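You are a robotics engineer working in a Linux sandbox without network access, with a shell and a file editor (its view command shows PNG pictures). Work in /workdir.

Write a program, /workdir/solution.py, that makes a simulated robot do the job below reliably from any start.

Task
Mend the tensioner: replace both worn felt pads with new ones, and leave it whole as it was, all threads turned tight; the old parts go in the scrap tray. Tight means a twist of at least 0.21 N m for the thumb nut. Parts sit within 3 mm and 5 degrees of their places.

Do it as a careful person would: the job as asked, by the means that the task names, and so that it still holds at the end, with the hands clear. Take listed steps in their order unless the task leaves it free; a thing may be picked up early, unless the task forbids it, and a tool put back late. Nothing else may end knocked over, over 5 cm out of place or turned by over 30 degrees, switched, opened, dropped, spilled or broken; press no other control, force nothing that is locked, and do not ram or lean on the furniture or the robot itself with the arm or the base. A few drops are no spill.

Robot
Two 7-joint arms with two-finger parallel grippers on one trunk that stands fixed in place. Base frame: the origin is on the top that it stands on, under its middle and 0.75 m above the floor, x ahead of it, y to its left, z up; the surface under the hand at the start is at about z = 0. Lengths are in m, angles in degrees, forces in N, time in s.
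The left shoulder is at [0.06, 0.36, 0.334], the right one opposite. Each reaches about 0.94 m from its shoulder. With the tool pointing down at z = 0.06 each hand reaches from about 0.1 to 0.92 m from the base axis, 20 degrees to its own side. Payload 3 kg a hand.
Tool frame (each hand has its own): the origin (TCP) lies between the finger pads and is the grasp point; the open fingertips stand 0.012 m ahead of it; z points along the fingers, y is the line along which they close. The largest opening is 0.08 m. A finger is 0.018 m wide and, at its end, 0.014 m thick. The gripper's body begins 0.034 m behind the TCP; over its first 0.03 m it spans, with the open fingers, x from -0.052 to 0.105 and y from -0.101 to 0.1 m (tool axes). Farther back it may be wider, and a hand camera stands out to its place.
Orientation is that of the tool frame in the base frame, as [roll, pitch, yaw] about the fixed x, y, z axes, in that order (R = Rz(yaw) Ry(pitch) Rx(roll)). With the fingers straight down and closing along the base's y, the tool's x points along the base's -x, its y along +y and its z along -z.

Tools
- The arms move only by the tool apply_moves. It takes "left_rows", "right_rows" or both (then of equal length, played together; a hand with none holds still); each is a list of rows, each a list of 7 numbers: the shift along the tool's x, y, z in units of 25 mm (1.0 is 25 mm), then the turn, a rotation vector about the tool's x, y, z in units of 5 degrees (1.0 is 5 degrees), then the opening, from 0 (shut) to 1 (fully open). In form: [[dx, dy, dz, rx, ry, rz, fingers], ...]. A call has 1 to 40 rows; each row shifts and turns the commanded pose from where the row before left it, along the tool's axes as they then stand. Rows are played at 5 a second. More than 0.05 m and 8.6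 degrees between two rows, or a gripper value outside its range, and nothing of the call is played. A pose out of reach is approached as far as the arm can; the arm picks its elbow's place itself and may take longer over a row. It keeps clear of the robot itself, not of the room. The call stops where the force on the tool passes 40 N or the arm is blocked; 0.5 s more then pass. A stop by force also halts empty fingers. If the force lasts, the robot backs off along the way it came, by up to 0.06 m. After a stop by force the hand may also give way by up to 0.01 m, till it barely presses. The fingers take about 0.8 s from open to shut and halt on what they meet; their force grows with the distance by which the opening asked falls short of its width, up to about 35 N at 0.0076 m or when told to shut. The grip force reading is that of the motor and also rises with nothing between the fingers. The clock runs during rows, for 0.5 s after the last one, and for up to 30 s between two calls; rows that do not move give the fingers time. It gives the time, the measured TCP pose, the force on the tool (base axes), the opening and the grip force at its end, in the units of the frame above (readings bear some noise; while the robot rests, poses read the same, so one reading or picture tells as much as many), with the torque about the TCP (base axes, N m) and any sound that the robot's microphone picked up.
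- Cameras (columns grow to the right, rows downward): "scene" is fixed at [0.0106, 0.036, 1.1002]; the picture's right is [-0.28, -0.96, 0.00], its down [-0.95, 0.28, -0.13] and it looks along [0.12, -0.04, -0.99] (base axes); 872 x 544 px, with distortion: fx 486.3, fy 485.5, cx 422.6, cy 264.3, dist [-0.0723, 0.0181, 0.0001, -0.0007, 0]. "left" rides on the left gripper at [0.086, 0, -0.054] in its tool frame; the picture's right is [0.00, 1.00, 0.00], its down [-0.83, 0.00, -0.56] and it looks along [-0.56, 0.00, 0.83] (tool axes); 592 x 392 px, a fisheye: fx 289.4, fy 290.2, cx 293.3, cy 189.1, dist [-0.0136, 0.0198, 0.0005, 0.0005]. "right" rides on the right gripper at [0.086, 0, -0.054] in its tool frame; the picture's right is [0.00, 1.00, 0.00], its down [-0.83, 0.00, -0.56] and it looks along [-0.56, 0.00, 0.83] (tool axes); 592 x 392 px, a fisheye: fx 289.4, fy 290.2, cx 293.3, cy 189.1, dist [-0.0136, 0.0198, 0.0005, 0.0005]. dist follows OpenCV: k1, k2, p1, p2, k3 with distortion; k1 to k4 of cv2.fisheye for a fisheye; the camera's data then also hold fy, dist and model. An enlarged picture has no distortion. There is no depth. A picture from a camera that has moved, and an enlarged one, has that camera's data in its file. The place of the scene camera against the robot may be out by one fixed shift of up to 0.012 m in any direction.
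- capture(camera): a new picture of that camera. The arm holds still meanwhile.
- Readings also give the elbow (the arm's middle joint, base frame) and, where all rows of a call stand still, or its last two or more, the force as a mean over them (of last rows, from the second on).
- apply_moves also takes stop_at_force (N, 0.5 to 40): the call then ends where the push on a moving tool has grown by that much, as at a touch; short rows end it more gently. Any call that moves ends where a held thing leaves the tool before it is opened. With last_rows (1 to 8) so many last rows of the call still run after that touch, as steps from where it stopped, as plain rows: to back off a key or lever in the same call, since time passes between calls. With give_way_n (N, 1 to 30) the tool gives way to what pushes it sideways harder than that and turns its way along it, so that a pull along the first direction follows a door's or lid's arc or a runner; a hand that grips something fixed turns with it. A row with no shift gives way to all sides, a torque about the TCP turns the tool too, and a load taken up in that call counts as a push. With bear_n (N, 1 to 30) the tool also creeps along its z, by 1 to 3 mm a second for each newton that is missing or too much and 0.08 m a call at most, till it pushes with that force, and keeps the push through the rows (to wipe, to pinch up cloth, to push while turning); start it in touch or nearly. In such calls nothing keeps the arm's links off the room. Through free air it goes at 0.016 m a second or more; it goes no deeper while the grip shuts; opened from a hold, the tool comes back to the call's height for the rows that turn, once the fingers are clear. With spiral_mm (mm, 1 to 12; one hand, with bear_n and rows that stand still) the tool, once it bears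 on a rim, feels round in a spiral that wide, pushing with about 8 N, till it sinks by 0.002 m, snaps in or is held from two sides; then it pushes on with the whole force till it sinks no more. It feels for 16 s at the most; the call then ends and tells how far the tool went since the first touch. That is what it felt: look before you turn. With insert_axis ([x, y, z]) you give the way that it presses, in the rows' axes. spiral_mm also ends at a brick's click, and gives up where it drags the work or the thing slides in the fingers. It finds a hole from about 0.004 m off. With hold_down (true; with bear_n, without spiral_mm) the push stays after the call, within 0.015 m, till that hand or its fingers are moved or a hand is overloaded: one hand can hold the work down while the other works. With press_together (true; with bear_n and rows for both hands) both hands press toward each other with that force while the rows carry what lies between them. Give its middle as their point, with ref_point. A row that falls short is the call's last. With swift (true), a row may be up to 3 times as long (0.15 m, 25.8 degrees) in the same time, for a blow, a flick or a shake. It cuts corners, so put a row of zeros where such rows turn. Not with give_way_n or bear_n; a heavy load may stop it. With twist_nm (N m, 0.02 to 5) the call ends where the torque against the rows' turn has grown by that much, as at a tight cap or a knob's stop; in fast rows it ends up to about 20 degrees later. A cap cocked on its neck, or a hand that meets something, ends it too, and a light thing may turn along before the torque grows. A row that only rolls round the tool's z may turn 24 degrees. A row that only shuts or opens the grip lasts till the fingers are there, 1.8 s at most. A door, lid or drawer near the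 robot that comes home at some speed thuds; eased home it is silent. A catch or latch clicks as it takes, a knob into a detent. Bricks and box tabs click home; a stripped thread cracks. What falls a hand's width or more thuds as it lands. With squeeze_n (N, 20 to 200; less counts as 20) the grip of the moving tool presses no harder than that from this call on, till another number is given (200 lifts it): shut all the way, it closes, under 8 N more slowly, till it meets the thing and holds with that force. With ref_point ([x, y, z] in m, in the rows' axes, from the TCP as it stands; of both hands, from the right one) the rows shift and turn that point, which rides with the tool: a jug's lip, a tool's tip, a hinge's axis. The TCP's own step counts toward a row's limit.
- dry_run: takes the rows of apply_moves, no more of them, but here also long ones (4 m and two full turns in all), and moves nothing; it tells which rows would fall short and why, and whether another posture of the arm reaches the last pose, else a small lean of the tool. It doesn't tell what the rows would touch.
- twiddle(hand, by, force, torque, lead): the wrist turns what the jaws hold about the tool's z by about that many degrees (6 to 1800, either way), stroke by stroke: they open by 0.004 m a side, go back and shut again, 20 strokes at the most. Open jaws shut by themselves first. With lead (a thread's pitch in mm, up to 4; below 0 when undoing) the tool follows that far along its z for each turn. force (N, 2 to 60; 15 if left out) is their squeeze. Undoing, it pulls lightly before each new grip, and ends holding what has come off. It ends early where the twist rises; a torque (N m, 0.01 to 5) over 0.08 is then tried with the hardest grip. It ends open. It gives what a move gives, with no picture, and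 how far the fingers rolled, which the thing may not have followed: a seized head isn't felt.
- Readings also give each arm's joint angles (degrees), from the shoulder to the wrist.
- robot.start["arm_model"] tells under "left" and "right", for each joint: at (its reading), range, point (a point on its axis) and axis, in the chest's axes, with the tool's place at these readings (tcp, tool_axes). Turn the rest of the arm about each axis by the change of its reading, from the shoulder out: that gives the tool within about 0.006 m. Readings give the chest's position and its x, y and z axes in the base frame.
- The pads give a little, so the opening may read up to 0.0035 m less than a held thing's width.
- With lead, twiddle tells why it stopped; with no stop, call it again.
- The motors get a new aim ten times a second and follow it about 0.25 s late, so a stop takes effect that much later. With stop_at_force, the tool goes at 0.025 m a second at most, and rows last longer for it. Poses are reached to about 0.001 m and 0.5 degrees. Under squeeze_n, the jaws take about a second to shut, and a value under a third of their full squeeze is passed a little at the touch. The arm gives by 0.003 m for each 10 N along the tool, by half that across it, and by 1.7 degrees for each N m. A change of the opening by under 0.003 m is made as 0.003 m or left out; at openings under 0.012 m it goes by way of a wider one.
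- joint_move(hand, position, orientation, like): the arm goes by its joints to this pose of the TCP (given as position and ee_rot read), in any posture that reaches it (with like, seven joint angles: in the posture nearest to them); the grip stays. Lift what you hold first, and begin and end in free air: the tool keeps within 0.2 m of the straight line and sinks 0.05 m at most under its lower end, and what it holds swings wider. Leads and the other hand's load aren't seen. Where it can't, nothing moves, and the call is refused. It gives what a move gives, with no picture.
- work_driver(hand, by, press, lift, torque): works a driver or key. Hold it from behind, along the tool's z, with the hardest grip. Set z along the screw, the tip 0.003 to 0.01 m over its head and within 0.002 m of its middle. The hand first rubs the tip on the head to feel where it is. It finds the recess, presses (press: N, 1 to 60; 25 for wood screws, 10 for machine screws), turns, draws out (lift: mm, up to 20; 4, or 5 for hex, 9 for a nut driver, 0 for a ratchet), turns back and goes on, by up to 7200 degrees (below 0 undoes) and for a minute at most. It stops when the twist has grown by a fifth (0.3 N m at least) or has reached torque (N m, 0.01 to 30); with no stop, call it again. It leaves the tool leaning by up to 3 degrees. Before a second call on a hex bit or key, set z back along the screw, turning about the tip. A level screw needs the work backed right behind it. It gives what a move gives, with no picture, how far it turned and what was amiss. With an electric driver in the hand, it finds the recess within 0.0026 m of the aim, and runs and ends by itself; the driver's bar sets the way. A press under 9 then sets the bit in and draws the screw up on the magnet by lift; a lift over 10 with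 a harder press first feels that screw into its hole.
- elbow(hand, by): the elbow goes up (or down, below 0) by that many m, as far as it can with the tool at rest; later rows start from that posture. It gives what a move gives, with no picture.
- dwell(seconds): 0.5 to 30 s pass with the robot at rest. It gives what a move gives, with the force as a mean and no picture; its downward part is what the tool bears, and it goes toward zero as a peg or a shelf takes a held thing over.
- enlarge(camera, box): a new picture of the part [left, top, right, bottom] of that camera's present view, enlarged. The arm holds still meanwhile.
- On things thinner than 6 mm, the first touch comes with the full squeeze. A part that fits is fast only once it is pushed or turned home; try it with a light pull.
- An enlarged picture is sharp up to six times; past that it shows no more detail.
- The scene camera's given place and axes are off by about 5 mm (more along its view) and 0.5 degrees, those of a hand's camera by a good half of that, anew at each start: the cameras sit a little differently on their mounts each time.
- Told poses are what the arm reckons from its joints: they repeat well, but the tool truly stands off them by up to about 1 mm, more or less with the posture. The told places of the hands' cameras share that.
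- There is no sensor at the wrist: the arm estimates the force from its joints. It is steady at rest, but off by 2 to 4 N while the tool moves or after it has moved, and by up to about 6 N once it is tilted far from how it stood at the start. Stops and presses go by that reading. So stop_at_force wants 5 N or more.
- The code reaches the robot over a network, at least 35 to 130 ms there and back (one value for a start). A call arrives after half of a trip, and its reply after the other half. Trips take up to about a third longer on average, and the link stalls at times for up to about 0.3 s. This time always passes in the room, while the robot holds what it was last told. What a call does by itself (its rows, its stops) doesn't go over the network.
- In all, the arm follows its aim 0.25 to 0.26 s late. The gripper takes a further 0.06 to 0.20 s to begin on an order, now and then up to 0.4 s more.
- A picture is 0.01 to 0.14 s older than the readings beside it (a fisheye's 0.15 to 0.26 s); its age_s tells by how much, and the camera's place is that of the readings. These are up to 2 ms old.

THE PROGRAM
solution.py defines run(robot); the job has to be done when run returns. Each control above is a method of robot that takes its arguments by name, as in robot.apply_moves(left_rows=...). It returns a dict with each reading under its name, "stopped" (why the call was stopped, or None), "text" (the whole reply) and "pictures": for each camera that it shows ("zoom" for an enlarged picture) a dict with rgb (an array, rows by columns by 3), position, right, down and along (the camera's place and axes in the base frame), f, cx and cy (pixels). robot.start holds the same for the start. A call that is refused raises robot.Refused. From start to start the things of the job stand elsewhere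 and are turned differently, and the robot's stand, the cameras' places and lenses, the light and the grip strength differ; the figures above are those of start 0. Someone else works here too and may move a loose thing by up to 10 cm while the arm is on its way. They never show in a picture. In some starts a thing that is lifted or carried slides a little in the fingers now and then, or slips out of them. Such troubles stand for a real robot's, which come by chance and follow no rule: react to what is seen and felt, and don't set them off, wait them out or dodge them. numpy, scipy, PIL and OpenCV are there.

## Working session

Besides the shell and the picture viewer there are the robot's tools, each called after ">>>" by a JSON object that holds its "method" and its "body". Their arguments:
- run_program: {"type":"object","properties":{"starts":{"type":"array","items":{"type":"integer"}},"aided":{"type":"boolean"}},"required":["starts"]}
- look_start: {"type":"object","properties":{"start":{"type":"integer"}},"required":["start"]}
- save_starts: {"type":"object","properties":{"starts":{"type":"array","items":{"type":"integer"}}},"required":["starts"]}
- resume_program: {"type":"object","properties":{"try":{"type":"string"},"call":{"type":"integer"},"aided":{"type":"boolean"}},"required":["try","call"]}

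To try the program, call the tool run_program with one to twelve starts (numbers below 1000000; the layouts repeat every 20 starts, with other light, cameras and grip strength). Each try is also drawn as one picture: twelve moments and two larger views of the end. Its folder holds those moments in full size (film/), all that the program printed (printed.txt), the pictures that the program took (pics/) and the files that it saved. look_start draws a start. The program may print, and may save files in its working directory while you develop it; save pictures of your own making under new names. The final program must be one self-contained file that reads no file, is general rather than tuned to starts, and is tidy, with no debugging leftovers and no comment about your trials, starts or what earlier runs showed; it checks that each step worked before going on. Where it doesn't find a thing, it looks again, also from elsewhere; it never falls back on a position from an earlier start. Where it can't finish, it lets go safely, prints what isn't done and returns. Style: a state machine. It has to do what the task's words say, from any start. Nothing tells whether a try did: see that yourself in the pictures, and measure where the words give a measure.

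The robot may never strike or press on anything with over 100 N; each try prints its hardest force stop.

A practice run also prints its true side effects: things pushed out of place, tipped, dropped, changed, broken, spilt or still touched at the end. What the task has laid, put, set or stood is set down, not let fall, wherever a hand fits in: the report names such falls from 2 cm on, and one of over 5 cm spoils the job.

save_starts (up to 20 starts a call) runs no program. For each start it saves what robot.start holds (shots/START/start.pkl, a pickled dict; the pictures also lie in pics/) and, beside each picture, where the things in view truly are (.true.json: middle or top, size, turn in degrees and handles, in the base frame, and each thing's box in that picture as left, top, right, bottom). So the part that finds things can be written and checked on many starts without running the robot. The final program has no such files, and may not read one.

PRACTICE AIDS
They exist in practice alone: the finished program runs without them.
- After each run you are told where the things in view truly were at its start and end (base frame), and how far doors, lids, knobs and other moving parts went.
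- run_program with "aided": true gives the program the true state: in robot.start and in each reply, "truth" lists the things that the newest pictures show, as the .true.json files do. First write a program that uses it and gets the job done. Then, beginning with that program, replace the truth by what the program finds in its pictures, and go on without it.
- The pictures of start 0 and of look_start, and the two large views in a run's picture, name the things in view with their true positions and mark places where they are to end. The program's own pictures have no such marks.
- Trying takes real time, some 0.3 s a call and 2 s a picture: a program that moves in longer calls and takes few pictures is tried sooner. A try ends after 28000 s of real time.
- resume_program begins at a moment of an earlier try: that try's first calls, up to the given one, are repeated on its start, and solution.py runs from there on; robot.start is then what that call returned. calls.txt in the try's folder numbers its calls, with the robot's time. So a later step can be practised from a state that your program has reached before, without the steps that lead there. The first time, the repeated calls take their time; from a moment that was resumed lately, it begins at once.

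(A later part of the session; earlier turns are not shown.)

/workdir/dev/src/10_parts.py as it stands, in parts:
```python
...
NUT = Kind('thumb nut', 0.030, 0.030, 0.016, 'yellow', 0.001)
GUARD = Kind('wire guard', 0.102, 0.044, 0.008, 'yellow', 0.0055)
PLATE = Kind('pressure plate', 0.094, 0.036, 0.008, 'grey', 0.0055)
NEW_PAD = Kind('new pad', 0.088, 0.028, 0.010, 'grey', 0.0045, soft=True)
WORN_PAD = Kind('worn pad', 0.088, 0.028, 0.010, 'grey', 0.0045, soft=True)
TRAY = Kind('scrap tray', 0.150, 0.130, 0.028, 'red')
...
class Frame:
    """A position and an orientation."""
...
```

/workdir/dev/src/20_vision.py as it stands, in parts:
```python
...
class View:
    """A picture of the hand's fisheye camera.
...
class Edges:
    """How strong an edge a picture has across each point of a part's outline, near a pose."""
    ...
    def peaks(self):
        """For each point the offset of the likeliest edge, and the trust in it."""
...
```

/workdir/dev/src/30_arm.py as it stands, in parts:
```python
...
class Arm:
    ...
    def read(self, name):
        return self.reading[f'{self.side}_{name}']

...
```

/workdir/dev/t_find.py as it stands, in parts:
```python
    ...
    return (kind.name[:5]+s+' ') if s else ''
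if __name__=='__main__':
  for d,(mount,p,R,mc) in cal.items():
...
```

>>> {"method": "run_program", "body": {"starts": [201,202], "aided": true}}

```text
start 201: the program ran to its end; ended at 407 s after 246 calls; force stops 0; side effects: none; picture: runs/015_start201/film.png
truly, at the start (base frame, m): felt pad middle [0.374, 0.242, 0.005], turned 108.0 degrees; pressure plate middle [0.287, -0.02, 0.052], turned -90.0 degrees; wire guard middle [0.287, -0.02, 0.06], turned -90.0 degrees; thumb nut middle [0.287, 0.012, 0.072], turned -90.0 degrees; thumb nut middle [0.287, -0.052, 0.072], turned -90.0 degrees; worn felt pad middle [0.287, -0.02, 0.033], turned -90.0 degrees; worn felt pad middle [0.287, -0.02, 0.043], turned -90.0 degrees; scrap tray top [0.307, -0.31, 0.004], turned -90.0 degrees; leaflet middle [0.566, 0.032, 0.133], turned -87.0 degrees; stock carton middle [0.647, -0.54, 0.05], turned -87.0 degrees; scrap tray middle [0.307, -0.31, 0.014], turned -90.0 degrees
truly, at the end (base frame, m): felt pad middle [0.374, 0.242, 0.005], turned 108.0 degrees; pressure plate middle [0.494, -0.271, 0.004], turned -180.0 degrees; thumb nut middle [0.359, -0.15, 0.008], turned 167.0 degrees; thumb nut middle [0.179, -0.015, 0.008], turned 76.0 degrees; worn felt pad middle [0.286, -0.02, 0.033], turned -90.0 degrees; worn felt pad middle [0.328, -0.308, 0.009], turned 90.0 degrees; scrap tray top [0.307, -0.31, 0.004], turned -90.0 degrees; scrap tray middle [0.307, -0.31, 0.014], turned -90.0 degrees
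Trouble in set_aside: something lies where the thumb nut was to go
Trouble in lift_off: stopped in row 10 (right hand): the held thing left the tool; the commanded pose is now the measured one
Trouble in set_aside: the wire guard is not where it was put
Trouble in discard: there is no free way
Trouble in set_aside: there is no room for the hand
Trouble in set_aside: there is no room for the hand
Trouble in set_aside: there is no room for the hand
Trouble in set_aside: there is no room for the hand
Trouble in set_aside: there is no room for the hand
Trouble in set_aside: there is no room for the hand
Trouble in set_aside: there is no room for the hand
Trouble in set_aside: there is no room for the hand
Trouble in set_aside: there is no room for the hand
Trouble in set_aside: there is no room for the hand
Trouble in set_aside: there is no room for the hand
Trouble in set_aside: there is no room for the hand
Trouble in set_aside: there is no room for the hand
Trouble in set_aside: there is no room for the hand
Trouble in set_aside: there is no room for the hand
Trouble in set_aside: there is no room for the hand
Not finished. On the studs: worn pad; thumb nuts: off and off; worn pads in the tray: 0 of 2.

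start 202: the program ran to its end; ended at 416 s after 223 calls; force stops 0; side effects: none; picture: runs/015_start202/film.png
truly, at the start (base frame, m): felt pad middle [0.188, 0.248, 0.005], turned -31.0 degrees; felt pad middle [0.382, 0.24, 0.005], turned 130.0 degrees; pressure plate middle [0.287, 0.08, 0.052], turned -90.0 degrees; wire guard middle [0.287, 0.08, 0.06], turned -90.0 degrees; thumb nut middle [0.287, 0.112, 0.072], turned -90.0 degrees; thumb nut middle [0.287, 0.048, 0.072], turned -90.0 degrees; worn felt pad middle [0.287, 0.08, 0.033], turned -90.0 degrees; worn felt pad middle [0.287, 0.08, 0.043], turned -90.0 degrees; scrap tray top [0.307, -0.21, 0.004], turned -90.0 degrees; leaflet middle [0.54, 0.002, 0.133], turned -88.0 degrees; scrap tray middle [0.307, -0.21, 0.014], turned -90.0 degrees
truly, at the end (base frame, m): felt pad middle [0.188, 0.248, 0.005], turned -31.0 degrees; felt pad middle [0.382, 0.24, 0.005], turned 130.0 degrees; pressure plate middle [0.287, 0.08, 0.052], turned -90.0 degrees; wire guard middle [0.287, 0.08, 0.06], turned -90.0 degrees; thumb nut middle [0.18, 0.075, 0.024], turned 76.0 degrees; thumb nut middle [0.18, 0.075, 0.008], turned 79.0 degrees; worn felt pad middle [0.287, 0.08, 0.033], turned -90.0 degrees; worn felt pad middle [0.287, 0.08, 0.043], turned -90.0 degrees; scrap tray top [0.307, -0.21, 0.004], turned -90.0 degrees; leaflet middle [0.54, 0.002, 0.133], turned -88.0 degrees; scrap tray middle [0.307, -0.21, 0.014], turned -90.0 degrees
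Trouble in set_aside: the thumb nut is not where it was put
Trouble in set_aside: something lies where the thumb nut was to go
Trouble in set_aside: something lies where the thumb nut was to go
Trouble in set_aside: something lies where the thumb nut was to go
Trouble in set_aside: something lies where the thumb nut was to go
Trouble in set_aside: something lies where the thumb nut was to go
Trouble in set_aside: something lies where the thumb nut was to go
Trouble in set_aside: something lies where the thumb nut was to go
Trouble in set_aside: something lies where the thumb nut was to go
Trouble in set_aside: something lies where the thumb nut was to go
Trouble in set_aside: something lies where the thumb nut was to go
Trouble in set_aside: something lies where the thumb nut was to go
Trouble in set_aside: something lies where the thumb nut was to go
Trouble in set_aside: something lies where the thumb nut was to go
Trouble in set_aside: something lies where the thumb nut was to go
Trouble in set_aside: something lies where the thumb nut was to go
Trouble in set_aside: something lies where the thumb nut was to go
Trouble in set_aside: something lies where the thumb nut was to go
Trouble in set_aside: something lies where the thumb nut was to go
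Trouble in set_aside: something lies where the thumb nut was to go
Not finished. On the studs: worn pad, worn pad, pressure plate, wire guard; thumb nuts: off and off; worn pads in the tray: 0 of 2.
```

```bash
cd /workdir; grep -v "^   [0-9]\|truth" runs/015_start201/log.txt | cut -c1-190 | awk '!s[$0]++' | grep -v "STATE \(decide\|recover\)" | head -90
```

```text
STATE make_room call 0 t0 held None ['worn', 'worn', 'pressure', 'wire'] ['to undo', 'to undo'] [13, 13] loose [] dry 0 cpu0
STATE survey call 3 t8 held None ['worn', 'worn', 'pressure', 'wire'] ['to undo', 'to undo'] [13, 13] loose [] dry 0 cpu0
  see 6 wire guard (286.7 -22.5 64.0|0.0 0.0 -90.1) sup 1.00 r1.68 b0.36 g146 groove1.09
  see 6 wire guard (-85.5 -60.3 64.0|0.0 0.0 -87.9) sup 0.28 r1.61 b0.67 g65 groove1.01
  see 9 wire guard (286.4 -22.9 64.0|0.0 0.0 -90.1) sup 1.00 r1.68 b0.39 g133 groove0.93
  see 9 wire guard (-104.6 95.3 64.0|0.0 0.0 -105.5) sup 0.29 r1.61 b0.67 g66 groove1.02
STATE measure call 9 t13 held None ['worn', 'worn', 'pressure', 'wire'] ['to undo', 'to undo'] [13, 13] loose [] dry 0 cpu1
  see 12 wire guard (287.1 -19.6 64.0|0.0 0.0 -90.2) sup 1.00 r1.67 b0.40 g131 groove0.99
  see 15 wire guard (287.1 -19.6 64.0|0.0 0.0 -90.2) sup 1.00 r1.69 b0.28 g93 groove1.16
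  see 18 wire guard (287.1 -19.6 64.0|0.0 0.0 -90.2) sup 1.00 r1.69 b0.25 g99 groove1.07
  see 21 wire guard (287.1 -19.6 64.0|0.0 0.0 -90.2) sup 1.00 r1.68 b0.26 g80 groove1.21
  see 12 new pad (207.0 122.2 10.0|0.0 0.0 -105.7) sup 0.72 r1.34 b0.97 g211 groove1.00
  see 12 new pad (375.4 244.0 10.0|0.0 0.0 -72.4) sup 0.99 r1.34 b0.95 g199 groove1.00
  see 12 new pad (493.5 -107.6 10.0|0.0 0.0 -87.1) sup 0.32 r1.34 b0.98 g187 groove0.99
  see 12 new pad (22.5 28.4 10.0|0.0 0.0 -54.8) sup 0.22 r1.29 b0.99 g63 groove1.00
  see 12 new pad (406.5 -27.2 10.0|0.0 0.0 -149.5) sup 0.28 r1.28 b1.05 g54 groove1.00
  see 12 new pad (376.1 4.5 10.0|0.0 0.0 -120.9) sup 0.30 r1.29 b1.05 g53 groove0.99
  see 12 new pad (-5.0 -33.8 10.0|0.0 0.0 175.6) sup 0.25 r1.29 b0.99 g73 groove1.02
  see 9 new pad (679.4 586.7 10.0|0.0 0.0 -85.1) sup 0.28 r1.29 b1.00 g102 groove1.04
  see 9 new pad (33.1 -0.4 10.0|0.0 0.0 -91.4) sup 0.33 r1.30 b0.98 g62 groove0.97
  see 9 new pad (576.2 -192.7 10.0|0.0 0.0 -11.3) sup 0.48 r1.34 b0.98 g195 groove1.00
  see 9 new pad (498.1 -152.6 10.0|0.0 0.0 -92.7) sup 0.28 r1.34 b0.98 g110 groove0.92
  see 6 scrap tray (306.6 -309.1 28.0|0.0 0.0 -90.2) sup 0.98 r3.11 b1.04 g81 groove0.98
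  see 6 new pad (181.1 547.2 10.0|0.0 0.0 -5.8) sup 0.00 r1.35 b0.97 g153 groove1.01
  see 6 new pad (536.4 545.1 10.0|0.0 0.0 -176.6) sup 0.00 r1.31 b0.96 g110 groove1.00
  see 6 new pad (494.4 -137.8 10.0|0.0 0.0 -87.0) sup 0.49 r1.33 b1.01 g113 groove0.93
  see 6 new pad (362.7 -0.0 10.0|0.0 0.0 -94.3) sup 0.24 r1.28 b1.06 g59 groove1.01
  see 6 new pad (26.2 22.7 10.0|0.0 0.0 -58.0) sup 0.26 r1.30 b0.98 g64 groove1.01
  see 6 new pad (526.1 -166.5 10.0|0.0 0.0 -177.5) sup 0.43 r1.36 b0.96 g165 groove1.00
STATE undo_nut call 21 t26 held None ['worn', 'worn', 'pressure', 'wire'] ['to undo', 'to undo'] [13, 13] loose [('new pad', [207.0, 122.0]), ('new pad', [375.0, 244.0]), ('new pad', [576.0,
STATE set_aside call 57 t126 held thumb nut ['worn', 'worn', 'pressure', 'wire'] ['off', 'to undo'] [-1, 13] loose [('new pad', [207.0, 122.0]), ('new pad', [375.0, 244.0]), ('new pad', [576
TROUBLE set_aside 61 something lies where the thumb nut was to go
STATE set_aside call 63 t138 held thumb nut ['worn', 'worn', 'pressure', 'wire'] ['off', 'to undo'] [-1, 13] loose [('new pad', [207.0, 122.0]), ('new pad', [375.0, 244.0]), ('new pad', [576
  see 71 thumb nut (179.2 -14.4 16.0|-0.0 0.0 180.0) sup 0.76 r1.71 b0.42 g89 groove0.99
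STATE undo_nut call 71 t147 held None ['worn', 'worn', 'pressure', 'wire'] ['off', 'to undo'] [-1, 13] loose [('new pad', [207.0, 122.0]), ('new pad', [375.0, 244.0]), ('new pad', [576.0, -1
STATE set_aside call 106 t240 held thumb nut ['worn', 'worn', 'pressure', 'wire'] ['off', 'off'] [-1, -1] loose [('new pad', [207.0, 122.0]), ('new pad', [375.0, 244.0]), ('new pad', [576.0,
  see 114 thumb nut (359.2 -149.6 16.0|-0.0 0.0 -90.0) sup 0.74 r1.70 b0.47 g125 groove0.86
STATE lift_off call 114 t252 held None ['worn', 'worn', 'pressure', 'wire'] ['off', 'off'] [-1, -1] loose [('new pad', [207.0, 122.0]), ('new pad', [375.0, 244.0]), ('new pad', [576.0, -193.
  see 118 wire guard (286.9 -19.4 64.6|0.0 0.0 -90.2) sup 1.00 r1.73 b0.24 g130 groove1.02
TROUBLE lift_off 122 stopped in row 10 (right hand): the held thing left the tool; the commanded pose is now the measured one
STATE set_aside call 124 t264 held wire guard ['worn', 'worn', 'pressure'] ['off', 'off'] [-1, -1] loose [('new pad', [207.0, 122.0]), ('new pad', [375.0, 244.0]), ('new pad', [576.0, -193.0
  see 132 wire guard (249.7 242.6 8.0|0.0 0.0 -1.5) sup 0.01 r0.95 b0.96 g68 groove1.00
TROUBLE set_aside 132 the wire guard is not where it was put
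STATE sound_stack call 135 t279 held None ['worn', 'worn', 'pressure'] ['off', 'off'] [-1, -1] loose [('new pad', [207.0, 122.0]), ('new pad', [375.0, 244.0]), ('new pad', [576.0, -193.0]), 
STATE lift_off call 140 t288 held None ['worn', 'worn', 'pressure', 'wire'] ['off', 'off'] [-1, -1] loose [('new pad', [207.0, 122.0]), ('new pad', [375.0, 244.0]), ('new pad', [576.0, -193.
  see 144 wire guard (286.6 -19.7 64.4|0.0 0.0 -90.0) sup 1.00 r1.73 b0.26 g135 groove1.02
  see 150 wire guard (286.7 -19.5 101.2|-0.1 0.4 -90.1) sup 1.00 r1.67 b0.34 g108 groove0.92
  hold wire guard (-0.3 -0.2 0.0|0.0 0.3 0.2)
STATE set_aside call 151 t300 held wire guard ['worn', 'worn', 'pressure'] ['off', 'off'] [-1, -1] loose [('new pad', [207.0, 122.0]), ('new pad', [375.0, 244.0]), ('new pad', [576.0, -193.0
  see 159 wire guard (255.0 240.3 8.0|0.0 0.0 -0.1) sup 0.94 r1.72 b0.27 g133 groove1.00
STATE lift_off call 159 t311 held None ['worn', 'worn', 'pressure'] ['off', 'off'] [-1, -1] loose [('new pad', [207.0, 122.0]), ('new pad', [375.0, 244.0]), ('new pad', [576.0, -193.0]), ('n
  see 163 pressure plate (287.0 -20.0 55.9|0.0 0.0 -90.1) sup 0.95 r1.32 b1.00 g102 groove1.17
  see 169 pressure plate (287.1 -19.4 102.8|-0.1 0.4 -90.3) sup 0.88 r1.33 b0.99 g106 groove1.12
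  hold pressure plate (-0.7 -0.3 0.5|-0.0 0.6 0.1)
STATE set_aside call 170 t325 held pressure plate ['worn', 'worn'] ['off', 'off'] [-1, -1] loose [('new pad', [207.0, 122.0]), ('new pad', [375.0, 244.0]), ('new pad', [576.0, -193.0]), ('ne
  see 178 pressure plate (493.4 -270.3 8.0|-0.0 0.0 -179.8) sup 1.00 r1.33 b1.00 g121 groove1.02
STATE lift_off call 178 t337 held None ['worn', 'worn'] ['off', 'off'] [-1, -1] loose [('new pad', [207.0, 122.0]), ('new pad', [375.0, 244.0]), ('new pad', [576.0, -193.0]), ('new pad', [49
  see 182 worn pad (286.7 -19.3 48.5|0.0 0.0 -90.3) sup 0.88 r1.38 b0.94 g80 groove0.48
  see 188 worn pad (285.9 -14.6 98.9|-0.0 3.1 -90.5) sup 0.57 r1.38 b0.95 g64 groove0.47
  hold worn pad (-4.9 -0.4 -3.3|-0.0 3.0 -0.2)
STATE discard call 189 t350 held worn pad ['worn'] ['off', 'off'] [-1, -1] loose [('new pad', [207.0, 122.0]), ('new pad', [375.0, 244.0]), ('new pad', [576.0, -193.0]), ('new pad', [494.0, 
  see 193 scrap tray (306.9 -308.3 28.0|0.0 -0.0 -90.2) sup 0.74 r1.53 b0.95 g56 groove1.00
STATE discard call 193 t356 held worn pad ['worn'] ['off', 'off'] [-1, -1] loose [('new pad', [207.0, 122.0]), ('new pad', [375.0, 244.0]), ('new pad', [576.0, -193.0]), ('new pad', [494.0, 
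TROUBLE discard 193 there is no free way
STATE set_aside call 196 t359 held worn pad ['worn'] ['off', 'off'] [-1, -1] loose [('new pad', [207.0, 122.0]), ('new pad', [375.0, 244.0]), ('new pad', [576.0, -193.0]), ('new pad', [494.0
TROUBLE set_aside 196 there is no room for the hand
STATE set_aside call 199 t362 held worn pad ['worn'] ['off', 'off'] [-1, -1] loose [('new pad', [207.0, 122.0]), ('new pad', [375.0, 244.0]), ('new pad', [576.0, -193.0]), ('new pad', [494.0
TROUBLE set_aside 199 there is no room for the hand
STATE set_aside call 202 t364 held worn pad ['worn'] ['off', 'off'] [-1, -1] loose [('new pad', [207.0, 122.0]), ('new pad', [375.0, 244.0]), ('new pad', [576.0, -193.0]), ('new pad', [494.0
TROUBLE set_aside 202 there is no room for the hand
STATE set_aside call 205 t367 held worn pad ['worn'] ['off', 'off'] [-1, -1] loose [('new pad', [207.0, 122.0]), ('new pad', [375.0, 244.0]), ('new pad', [576.0, -193.0]), ('new pad', [494.0
TROUBLE set_aside 205 there is no room for the hand
STATE set_aside call 208 t369 held worn pad ['worn'] ['off', 'off'] [-1, -1] loose [('new pad', [207.0, 122.0]), ('new pad', [375.0, 244.0]), ('new pad', [576.0, -193.0]), ('new pad', [494.0
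TROUBLE set_aside 208 there is no room for the hand
STATE set_aside call 211 t372 held worn pad ['worn'] ['off', 'off'] [-1, -1] loose [('new pad', [207.0, 122.0]), ('new pad', [375.0, 244.0]), ('new pad', [576.0, -193.0]), ('new pad', [494.0
TROUBLE set_aside 211 there is no room for the hand
STATE set_aside call 214 t374 held worn pad ['worn'] ['off', 'off'] [-1, -1] loose [('new pad', [207.0, 122.0]), ('new pad', [375.0, 244.0]), ('new pad', [576.0, -193.0]), ('new pad', [494.0
TROUBLE set_aside 214 there is no room for the hand
STATE set_aside call 217 t377 held worn pad ['worn'] ['off', 'off'] [-1, -1] loose [('new pad', [207.0, 122.0]), ('new pad', [375.0, 244.0]), ('new pad', [576.0, -193.0]), ('new pad', [494.0
TROUBLE set_aside 217 there is no room for the hand
STATE set_aside call 220 t379 held worn pad ['worn'] ['off', 'off'] [-1, -1] loose [('new pad', [207.0, 122.0]), ('new pad', [375.0, 244.0]), ('new pad', [576.0, -193.0]), ('new pad', [494.0
TROUBLE set_aside 220 there is no room for the hand
STATE set_aside call 223 t382 held worn pad ['worn'] ['off', 'off'] [-1, -1] loose [('new pad', [207.0, 122.0]), ('new pad', [375.0, 244.0]), ('new pad', [576.0, -193.0]), ('new pad', [494.0
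TROUBLE set_aside 223 there is no room for the hand
STATE set_aside call 226 t384 held worn pad ['worn'] ['off', 'off'] [-1, -1] loose [('new pad', [207.0, 122.0]), ('new pad', [375.0, 244.0]), ('new pad', [576.0, -193.0]), ('new pad', [494.0
TROUBLE set_aside 226 there is no room for the hand
STATE set_aside call 229 t387 held worn pad ['worn'] ['off', 'off'] [-1, -1] loose [('new pad', [207.0, 122.0]), ('new pad', [375.0, 244.0]), ('new pad', [576.0, -193.0]), ('new pad', [494.0
TROUBLE set_aside 229 there is no room for the hand
STATE set_aside call 232 t389 held worn pad ['worn'] ['off', 'off'] [-1, -1] loose [('new pad', [207.0, 122.0]), ('new pad', [375.0, 244.0]), ('new pad', [576.0, -193.0]), ('new pad', [494.0
TROUBLE set_aside 232 there is no room for the hand
```

View /workdir/runs/015_start201/film.png

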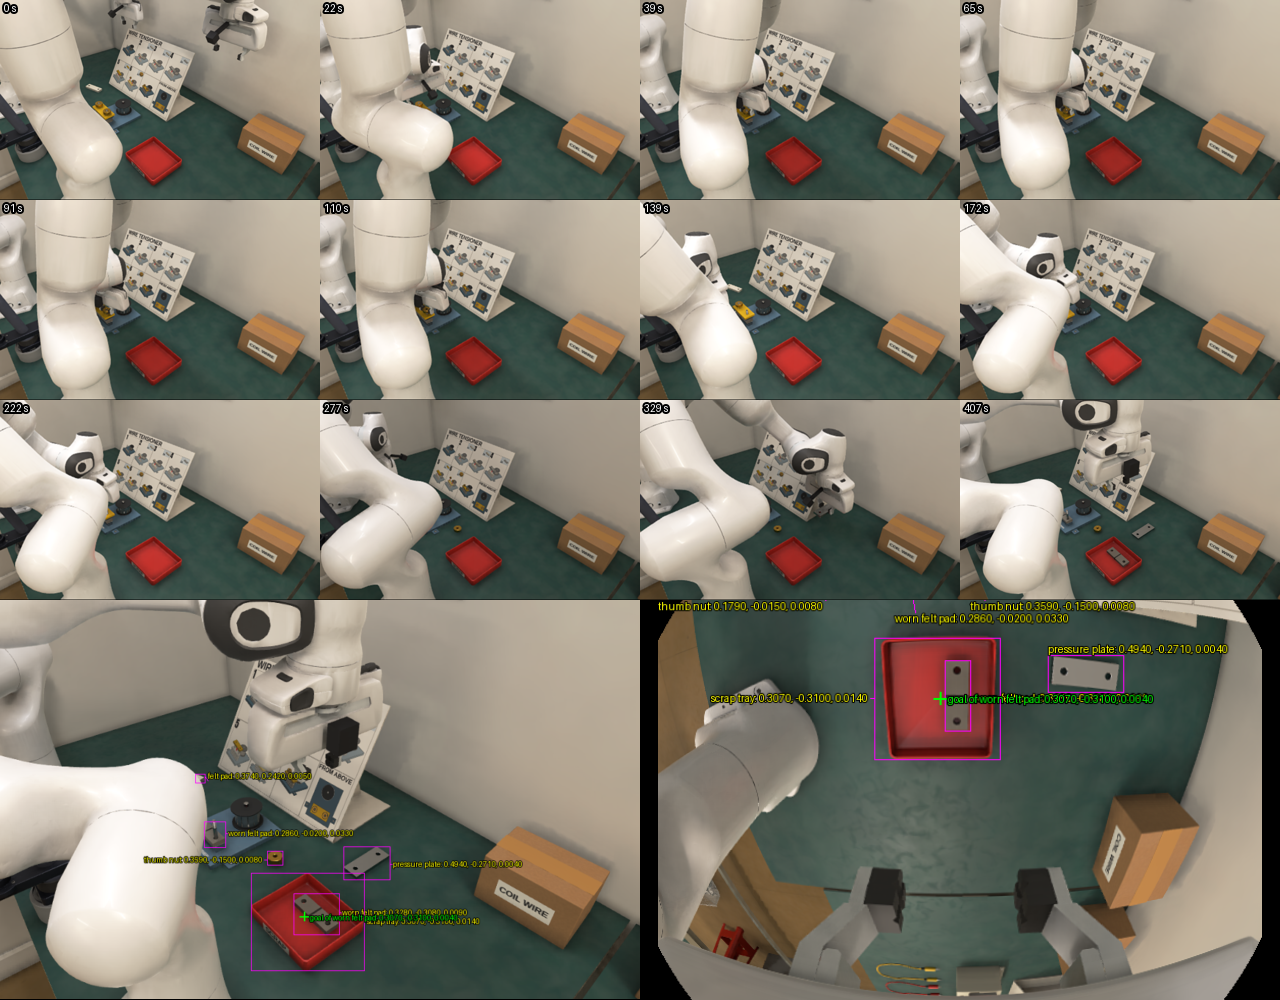

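```bash
cd /workdir; L=runs/015_start201/log.txt; show(){ grep -E "^   (truth |dry )?($1) " $L | cut -c1-230; }; show "2[3-7]|5[3-9]|6[0-9]"; echo; show "119|12[0-9]|13[0-9]"; echo; show "18[3-9]|19[0-5]"
```

```text
   23 t32.1 {'right_rows': 19} [287.0, -52.2, 119.8] [179.8, 0.1, -160.0] F [1.5, 0.2, 1.5] Mz -0.09 op 0.04 0.1  
   24 t32.8 {'right_rows': 1} [287.3, -51.8, 107.1] [179.8, 0.1, -159.8] F [1.6, -1.4, 1.5] Mz 0.02 op 0.04 0.1  
   25 t33.6 {'right_rows': 1} [287.7, -51.6, 105.6] [-179.9, -0.3, -160.2] F [-1.2, -0.2, 1.1] Mz 0.01 op 0.04 0.1  
   26 t35.1 {'right_rows': 5, 'stop_at_force': 8} [287.1, -51.5, 80.3] [-179.9, -0.3, -160.2] F [2.9, -0.1, 1.7] Mz -0.03 op 0.04 0.1  
   27 t36.9 {'right_rows': 5} [287.2, -51.9, 80.3] [-179.8, -0.3, -160.3] F [2.6, -2.0, 1.5] Mz -0.01 op 0.0288 40.3  
   53 t120.0 {'right_rows': 12} [287.1, -51.6, 87.9] [-179.8, -0.1, -160.0] F [2.6, -0.1, 2.8] Mz 0.03 op 0.0285 39.8  
   54 t122.2 {'right_rows': 8} [286.9, -51.5, 88.0] [179.8, -0.1, 20.2] F [0.6, 1.7, 0.7] Mz 0.03 op 0.0285 39.6  
   55 t123.5 {'right_rows': 4, 'stop_at_force': 8} [286.6, -51.9, 96.7] [179.8, -0.1, 19.9] F [1.5, -0.3, 0.9] Mz -0.06 op 0.0285 39.7  
   56 t124.5 {'right_rows': 2, 'stop_at_force': 15} [286.6, -51.7, 104.7] [179.8, -0.1, 19.9] F [0.3, -1.4, 1.1] Mz -0.08 op 0.0285 40.1  
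   57 t125.5 {'right_rows': 1} [286.9, -51.7, 119.3] [179.8, 0.1, 19.9] F [0.9, 0.3, 2.7] Mz 0.11 op 0.0285 39.8  
   59 t131.8 {'right_rows': 28} [180.3, -14.6, 119.5] [-180.0, -0.2, -179.8] F [1.9, 0.2, 0.4] Mz -0.18 op 0.0285 39.9  
   60 t133.1 {'right_rows': 4} [180.1, -14.7, 51.4] [-179.9, -0.2, 179.7] F [0.1, -1.1, 3.3] Mz -0.05 op 0.0285 40.3  
   61 t135.0 {'right_rows': 13, 'stop_at_force': 6.0} [179.7, -14.5, 36.5] [-179.9, -0.2, 179.8] F [0.4, -0.2, 0.7] Mz 0.0 op 0.0285 40.1  the force on the tool changed by as much as was asked; the  
   62 t136.6 {'right_rows': 5, 'stop_at_force': 15} [180.1, -14.6, 61.0] [-179.9, -0.2, 179.8] F [2.5, 0.0, 0.5] Mz -0.1 op 0.0285 39.9  
   63 t138.0 {'right_rows': 4} [179.8, -14.4, 119.6] [-179.8, -0.2, 179.8] F [1.8, 0.5, 1.3] Mz 0.07 op 0.0285 40.0  
   65 t138.9 {'right_rows': 1} [179.9, -14.5, 119.6] [-179.8, -0.2, 179.8] F [2.2, 1.9, 0.6] Mz 0.04 op 0.0285 40.3  
   66 t140.2 {'right_rows': 4} [180.2, -14.4, 51.3] [-179.9, -0.2, 179.8] F [0.3, -1.0, 0.4] Mz 0.15 op 0.0285 40.3  
   67 t143.4 {'right_rows': 13, 'stop_at_force': 6.0} [179.5, -14.8, 16.7] [-179.9, -0.2, 179.8] F [-0.1, -1.1, 4.3] Mz -0.02 op 0.0285 39.5 : the force on the tool changed by as much as was asked; the 
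   68 t144.4 {'right_rows': 1} [179.5, -14.8, 16.7] [-179.9, -0.2, 179.8] F [1.3, -0.8, 0.7] Mz 0.01 op 0.0406 0.1  
   69 t146.1 {'right_rows': 6} [179.6, -14.9, 119.5] [-179.9, -0.2, 179.8] F [1.3, -0.9, 0.8] Mz 0.11 op 0.0406 0.1  

   119 t255.4 {'right_rows': 1} [286.9, -18.8, 104.2] [180.0, -0.3, -90.5] F [0.6, 0.6, 3.7] Mz 0.01 op 0.0595 0.1  
   120 t258.4 {'right_rows': 12, 'stop_at_force': 8} [286.7, -18.8, 68.9] [-179.9, -0.3, -90.5] F [1.6, -0.9, 1.6] Mz 0.11 op 0.0595 0.1  
   121 t260.1 {'right_rows': 1} [286.7, -18.8, 69.0] [180.0, -0.3, -90.5] F [2.0, -0.1, 0.8] Mz 0.04 op 0.0431 40.0  
   122 t262.7 {'right_rows': 10, 'stop_at_force': 15} [286.5, -18.8, 106.6] [-179.9, -0.2, -90.4] F [0.6, -0.6, 1.7] Mz -0.02 op 0.0201 0.1 : the held thing left the tool; the commanded pose is now th 
   123 t263.4 {'right_rows': 1, 'stop_at_force': 15} [286.6, -18.8, 106.5] [-179.9, -0.2, -90.5] F [0.7, -0.7, 1.7] Mz 0.0 op 0.0 20.7  
   124 t264.5 {'right_rows': 1} [286.4, -19.2, 119.9] [-179.9, -0.2, -90.4] F [1.6, 0.0, 0.9] Mz 0.07 op 0.0 20.5  
   126 t267.6 {'right_rows': 12} [255.3, 239.5, 119.6] [-180.0, 0.0, 0.0] F [1.1, 0.1, 1.5] Mz 0.03 op 0.0 20.8  
   127 t269.0 {'right_rows': 4} [255.2, 239.8, 48.2] [-180.0, 0.1, 0.0] F [2.4, 1.5, 2.7] Mz 0.13 op 0.0 20.4  
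   128 t272.3 {'right_rows': 13, 'stop_at_force': 6.0} [255.1, 239.8, 12.7] [-180.0, 0.0, -0.1] F [0.7, -1.2, 2.3] Mz 0.01 op 0.0 20.5 : the force on the tool changed by as much as was asked; the 
   129 t273.7 {'right_rows': 1} [255.1, 239.7, 12.8] [-180.0, 0.0, -0.1] F [2.4, 0.3, 2.9] Mz -0.01 op 0.0536 0.0  
   130 t275.5 {'right_rows': 6} [254.6, 239.5, 120.3] [-179.9, 0.0, -0.1] F [2.2, 0.9, 2.0] Mz 0.0 op 0.0536 0.0  
   131 t276.2 {'right_rows': 1} [255.0, 239.5, 120.1] [-180.0, 0.0, -0.1] F [2.4, 0.9, 2.1] Mz 0.0 op 0.0536 0.1  
   truth 132 felt[374,242,5]/108.0/0 felt[207,120,5]/-106.0/0 pres[287,-20,52]/-90.0/0 wire[287,-20,60]/-90.0/0 thum[359,-150,8]/167.0/0 thum[179,-15,8]/76.0/0 worn[287,-20,33]/-90.0/0 worn[287,-20,43]/-90.0/0 scra[307,-310,4]/-90
   133 t277.3 {'right_rows': 1} [255.0, 239.5, 120.0] [-180.0, 0.0, -0.1] F [2.4, 0.8, 2.1] Mz 0.0 op 0.0635 0.1  
   134 t278.0 {'right_rows': 1, 'stop_at_force': 15} [255.0, 239.5, 120.1] [-180.0, 0.0, -0.1] F [2.3, 0.8, 2.0] Mz -0.01 op 0.0635 0.1  
   135 t278.8 {'right_rows': 1} [255.0, 239.5, 120.0] [-180.0, 0.0, -0.1] F [2.3, 0.8, 2.0] Mz 0.0 op 0.0635 0.1  
   137 t281.9 {'right_rows': 12} [286.8, -20.0, 120.3] [179.8, 0.0, -90.2] F [0.5, 2.4, 1.0] Mz 0.13 op 0.0 29.4  
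   138 t285.9 {'right_rows': 18, 'stop_at_force': 8} [287.1, -20.3, 76.0] [179.9, 0.1, -90.3] F [2.3, -2.4, 4.6] Mz -0.06 op 0.0 29.5 : the force on the tool changed by as much as was asked; the 
   139 t287.4 {'right_rows': 5, 'stop_at_force': 15} [286.3, -20.5, 101.1] [179.8, 0.1, -90.3] F [0.8, 1.2, 0.3] Mz 0.13 op 0.0 30.4  

   183 t341.6 {'right_rows': 1} [286.2, -19.8, 87.5] [179.9, 0.0, -90.3] F [1.4, -0.1, 2.4] Mz 0.04 op 0.0456 0.1  
   184 t344.5 {'right_rows': 12, 'stop_at_force': 8} [286.5, -20.1, 52.7] [-180.0, 0.1, -90.3] F [2.8, 0.8, 1.9] Mz 0.03 op 0.0456 0.1  
   185 t345.5 {'right_rows': 1} [286.6, -20.2, 52.8] [-180.0, 0.1, -90.2] F [2.9, 1.2, 2.2] Mz 0.05 op 0.0257 3.9  
   186 t348.8 {'right_rows': 14, 'stop_at_force': 15} [286.0, -19.6, 106.6] [179.9, 0.1, -90.3] F [-1.0, 0.6, 2.4] Mz 0.07 op 0.0257 4.0  
   187 t349.6 {'right_rows': 1} [286.3, -19.5, 106.7] [-180.0, 0.1, -90.3] F [-1.0, 0.5, 2.5] Mz 0.06 op 0.0257 4.0  
   truth 188 felt[374,242,5]/108.0/0 felt[207,120,5]/-106.0/0 pres[494,-271,4]/-180.0/0 wire[256,239,4]/0.0/0 thum[359,-150,8]/167.0/0 thum[179,-15,8]/76.0/0 worn[286,-20,33]/-90.0/0 worn[286,-19,97]/-90.0/0 scra[307,-310,4]/-90.0
   189 t350.5 {'right_rows': 1} [286.2, -19.9, 119.4] [-180.0, 0.1, -90.3] F [2.0, 1.1, 0.3] Mz -0.02 op 0.0257 3.8  
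   191 t355.7 {'right_rows': 23} [328.5, -308.5, 119.7] [179.9, -2.9, 89.9] F [1.1, 0.9, 3.7] Mz 0.05 op 0.0257 4.4  
   192 t356.4 {'right_rows': 1} [328.5, -308.4, 119.8] [179.9, -2.8, 90.1] F [1.1, 0.8, 3.7] Mz 0.05 op 0.0257 4.0  
   truth 193 felt[374,242,5]/108.0/0 pres[494,-271,4]/-180.0/0 wire[256,239,4]/0.0/0 thum[359,-150,8]/167.0/0 thum[179,-15,8]/76.0/0 worn[286,-20,33]/-90.0/0 worn[328,-308,110]/90.0/2 scra[307,-310,4]/-90.0/0 scra[307,-310,14]/-90
   194 t357.8 {'right_rows': 1} [328.2, -308.8, 119.6] [179.9, -2.8, 89.8] F [1.2, 1.0, 0.6] Mz -0.01 op 0.0205 38.7  
   195 t358.6 {'right_rows': 1, 'stop_at_force': 15} [328.1, -308.8, 119.6] [179.9, -2.8, 89.8] F [1.2, 1.0, 0.7] Mz -0.01 op 0.0205 38.7  
```

```bash
cd /workdir; cat > dev/ov.py <<'E'
# ov.py rundir out cols cell [n or n:kindprefix]...   overlays of logged sightings
import pickle,glob,sys,json,os
for f in sorted(glob.glob('/workdir/dev/src/[0-4]*.py')): exec(open(f).read())
KINDS={k.name:k for k in (NUT,GUARD,PLATE,NEW_PAD,WORN_PAD,TRAY)}
def load(d):
    return pickle.load(open(f'{d}/state.pkl','rb'))
def view(d,n,S=None):
    S=S or load(d); P=json.load(open(f'{d}/pics/{n:03d}_right.json')); P['rgb']=cv2.imread(f'{d}/pics/{n:03d}_right.png')[:,:,::-1]
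    v=View(P,S['mount'],S['mat']); v.raw=P['rgb']; return v
def draw(v,kind,pose,up=(),s=3,pad=25):
    e=Edges(v,kind,pose,2.5,up); im=cv2.resize(v.raw[:,:,::-1],None,fx=s,fy=s,interpolation=cv2.INTER_CUBIC).copy()
    if len(e.pixels)==0: return im
    o,t=e.peaks()
    for p,oo,tt in zip(e.pixels,o,t): cv2.circle(im,tuple(((p+.5)*s-.5).round().astype(int).tolist()),2,(0,0,255) if abs(oo)>1 or tt<.2 else (255,0,0),-1)
    m=(e.pixels.min(0)+e.pixels.max(0))/2; h=np.ptp(e.pixels,axis=0).max()/2+pad
    a=np.maximum((m-h)*s,0).astype(int); b=((m+h)*s).astype(int)
    return im[a[1]:b[1],a[0]:b[0]]
def sheet(ims,out,cols,cell):
    rows=[]
    ims2=[]
    for im,t in ims:
        k=cell/max(im.shape[:2]); im=cv2.resize(im,None,fx=k,fy=k,interpolation=cv2.INTER_AREA)[:cell,:cell].copy(); cv2.putText(im,t,(4,14),0,.45,(255,0,255),1); ims2.append(im)
    for i in range(0,len(ims2),cols):
        r=ims2[i:i+cols]; o=np.zeros((max(x.shape[0] for x in r),cell*cols,3),np.uint8)
        for j,x in enumerate(r): o[:x.shape[0],j*cell:j*cell+x.shape[1]]=x
        rows.append(o)
    cv2.imwrite(out,np.vstack(rows))
if __name__=='__main__':
    out,cols,cell=sys.argv[1],int(sys.argv[2]),int(sys.argv[3]); ims=[]
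    for a in sys.argv[4:]:
        if a.startswith('runs/'): d='/workdir/'+a; S=load(d); continue
        if a=='map':
            h=S['heights']; ims.append((cv2.applyColorMap(np.uint8(h[::-1,::-1]/.28*255),cv2.COLORMAP_JET).repeat(3,0).repeat(3,1),'map')); continue
        n,_,k=a.partition(':'); n=int(n); v=view(d,n,S)
        ss=[s for s in S['seen'] if s['n']==n and s['kind'].startswith(k)] if k!='raw' else []
        if not ss: ims.append((v.raw[:,:,::-1].copy(),f'{d[-3:]} {n}'))
        for s in ss[:1]: ims.append((draw(v,KINDS[s['kind']],Frame(s['p'],s['R']),s['up']),f"{d[-3:]} {n} {s['kind']} {s['s']:.2f}"))
    sheet(ims,out,cols,cell)
E
python dev/ov.py /tmp/m.png 4 400 runs/015_start201 71 114 163 169 182 188 193:raw map 12:raw 9:raw 6:raw runs/015_start202 map; grep -E "see|TROUBLE" runs/015_start202/log.txt | grep -v "new pad" | head -14 | cut -c1-150
```

```text
  see 6 wire guard (287.0 81.8 64.0|0.0 0.0 -90.0) sup 1.00 r1.67 b0.31 g121 groove1.02
  see 6 wire guard (684.9 -414.8 64.0|0.0 0.0 -88.4) sup 0.00 r1.78 b0.63 g119 groove1.00
  see 9 wire guard (287.5 81.2 64.0|0.0 0.0 -90.0) sup 1.00 r1.65 b0.40 g121 groove0.98
  see 12 wire guard (287.2 80.7 64.0|0.0 0.0 -90.0) sup 1.00 r1.66 b0.40 g128 groove1.02
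  see 15 wire guard (287.2 80.7 64.0|0.0 0.0 -90.0) sup 1.00 r1.66 b0.31 g96 groove1.12
  see 18 wire guard (287.2 80.7 64.0|0.0 0.0 -90.0) sup 1.00 r1.67 b0.27 g103 groove1.06
  see 21 wire guard (287.2 80.7 64.0|0.0 0.0 -90.0) sup 1.00 r1.66 b0.33 g100 groove1.28
  see 6 scrap tray (306.9 -209.0 28.0|0.0 0.0 -89.7) sup 0.95 r3.26 b1.04 g69 groove1.00
  see 64 thumb nut (180.4 75.2 16.0|-0.0 0.0 180.0) sup 0.70 r1.71 b0.42 g101 groove0.97
TROUBLE set_aside 64 the thumb nut is not where it was put
TROUBLE set_aside 106 something lies where the thumb nut was to go
TROUBLE set_aside 112 something lies where the thumb nut was to go
TROUBLE set_aside 118 something lies where the thumb nut was to go
TROUBLE set_aside 124 something lies where the thumb nut was to goTraceback (most recent call last):
  File "/workdir/dev/ov.py", line 34, in <module>
    n,_,k=a.partition(':'); n=int(n); v=view(d,n,S)
                                        ~~~~^^^^^^^
  File "/workdir/dev/ov.py", line 8, in view
    S=S or load(d); P=json.load(open(f'{d}/pics/{n:03d}_right.json')); P['rgb']=cv2.imread(f'{d}/pics/{n:03d}_right.png')[:,:,::-1]
                                ~~~~^^^^^^^^^^^^^^^^^^^^^^^^^^^^^^^^
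FileNotFoundError: [Errno 2] No such file or directory: '/workdir/runs/015_start201/pics/071_right.json'
```

View /tmp/m.png

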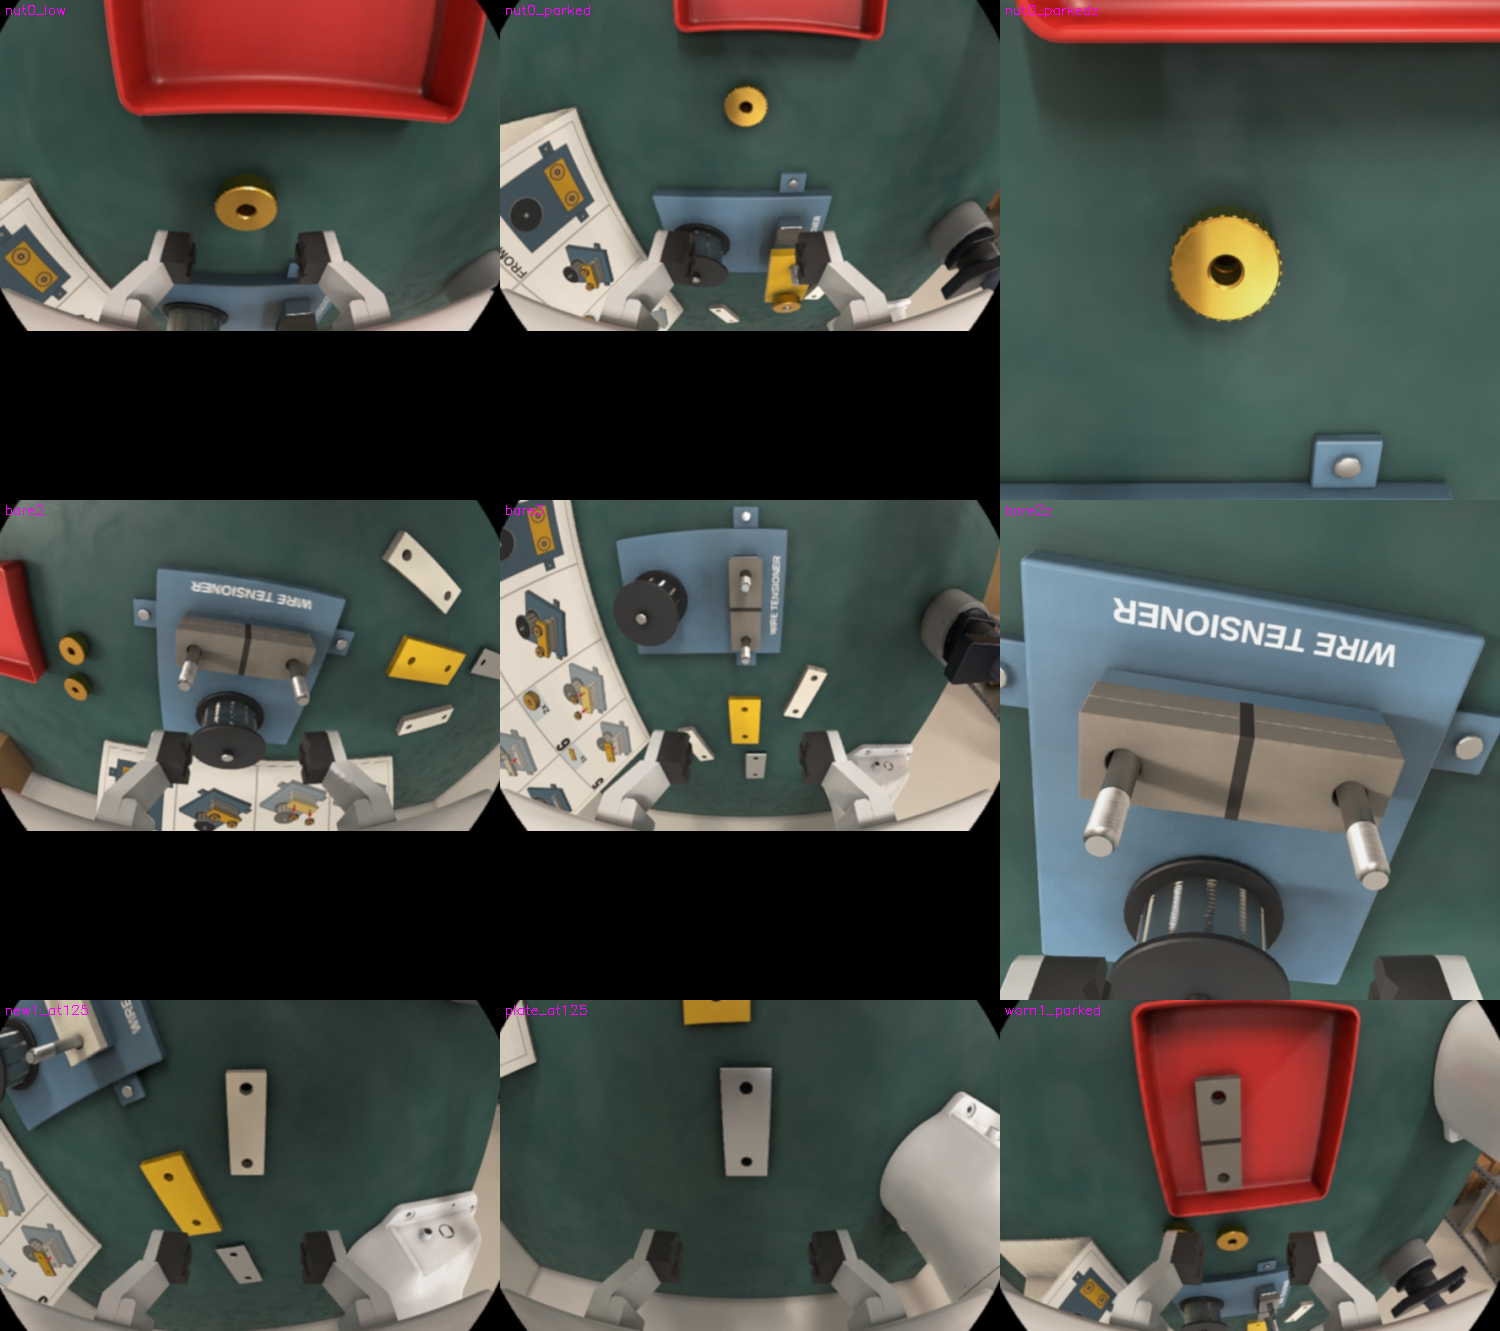

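```bash
cd /workdir; ls runs/015_start201/pics/*.png | xargs -n1 basename | tr '\n' ' '; echo; sed -n '1,8p;20,24p' runs/015_start201/calls.txt | cut -c1-100; grep truth runs/015_start201/log.txt | awk '{printf "%s ", $2}'
```

```text
000_left.png 000_right.png 000_scene.png 008_right.png 011_right.png 015_right.png 018_right.png 022_right.png 025_right.png 094_right.png 145_right.png 149_right.png 164_right.png 177_right.png 184_right.png 194_right.png 198_right.png 204_right.png 214_right.png 218_right.png 225_right.png 230_right.png 
1 2.8 s apply_moves
2 5.2 s joint_move
3 7.8 s apply_moves
4 9.6 s apply_moves
5 10.3 s apply_moves
6 10.4 s capture
7 12.7 s apply_moves
8 13.4 s apply_moves
20 26.0 s apply_moves
21 26.0 s capture
22 27.7 s dry_run
23 32.1 s apply_moves
24 32.8 s apply_moves
6 9 12 15 18 21 71 114 118 132 144 150 159 163 169 178 182 188 193 
```

```bash
cd /workdir; python - <<'E'
s=open('dev/ov.py').read()
s=s.replace("""    S=S or load(d); P=json.load(open(f'{d}/pics/{n:03d}_right.json')); P['rgb']=cv2.imread(f'{d}/pics/{n:03d}_right.png')[:,:,::-1]
""","""    S=S or load(d); caps=[int(l.split()[0]) for l in open(f'{d}/calls.txt') if 'capture' in l]
    fs=sorted(glob.glob(f'{d}/pics/*_right.png'),key=lambda f:int(os.path.basename(f).split('_')[0]))[1:]; f=fs[caps.index(n)]
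    P=json.load(open(f[:-3]+'json')); P['rgb']=cv2.imread(f)[:,:,::-1]
""")
open('dev/ov.py','w').write(s)
E
rm /tmp/m.png; python dev/ov.py /tmp/m.png 4 400 runs/015_start201 71 114 163 169 182 188 193:raw map 12:raw 9:raw 6:raw runs/015_start202 map
```

```text
(no output)
```

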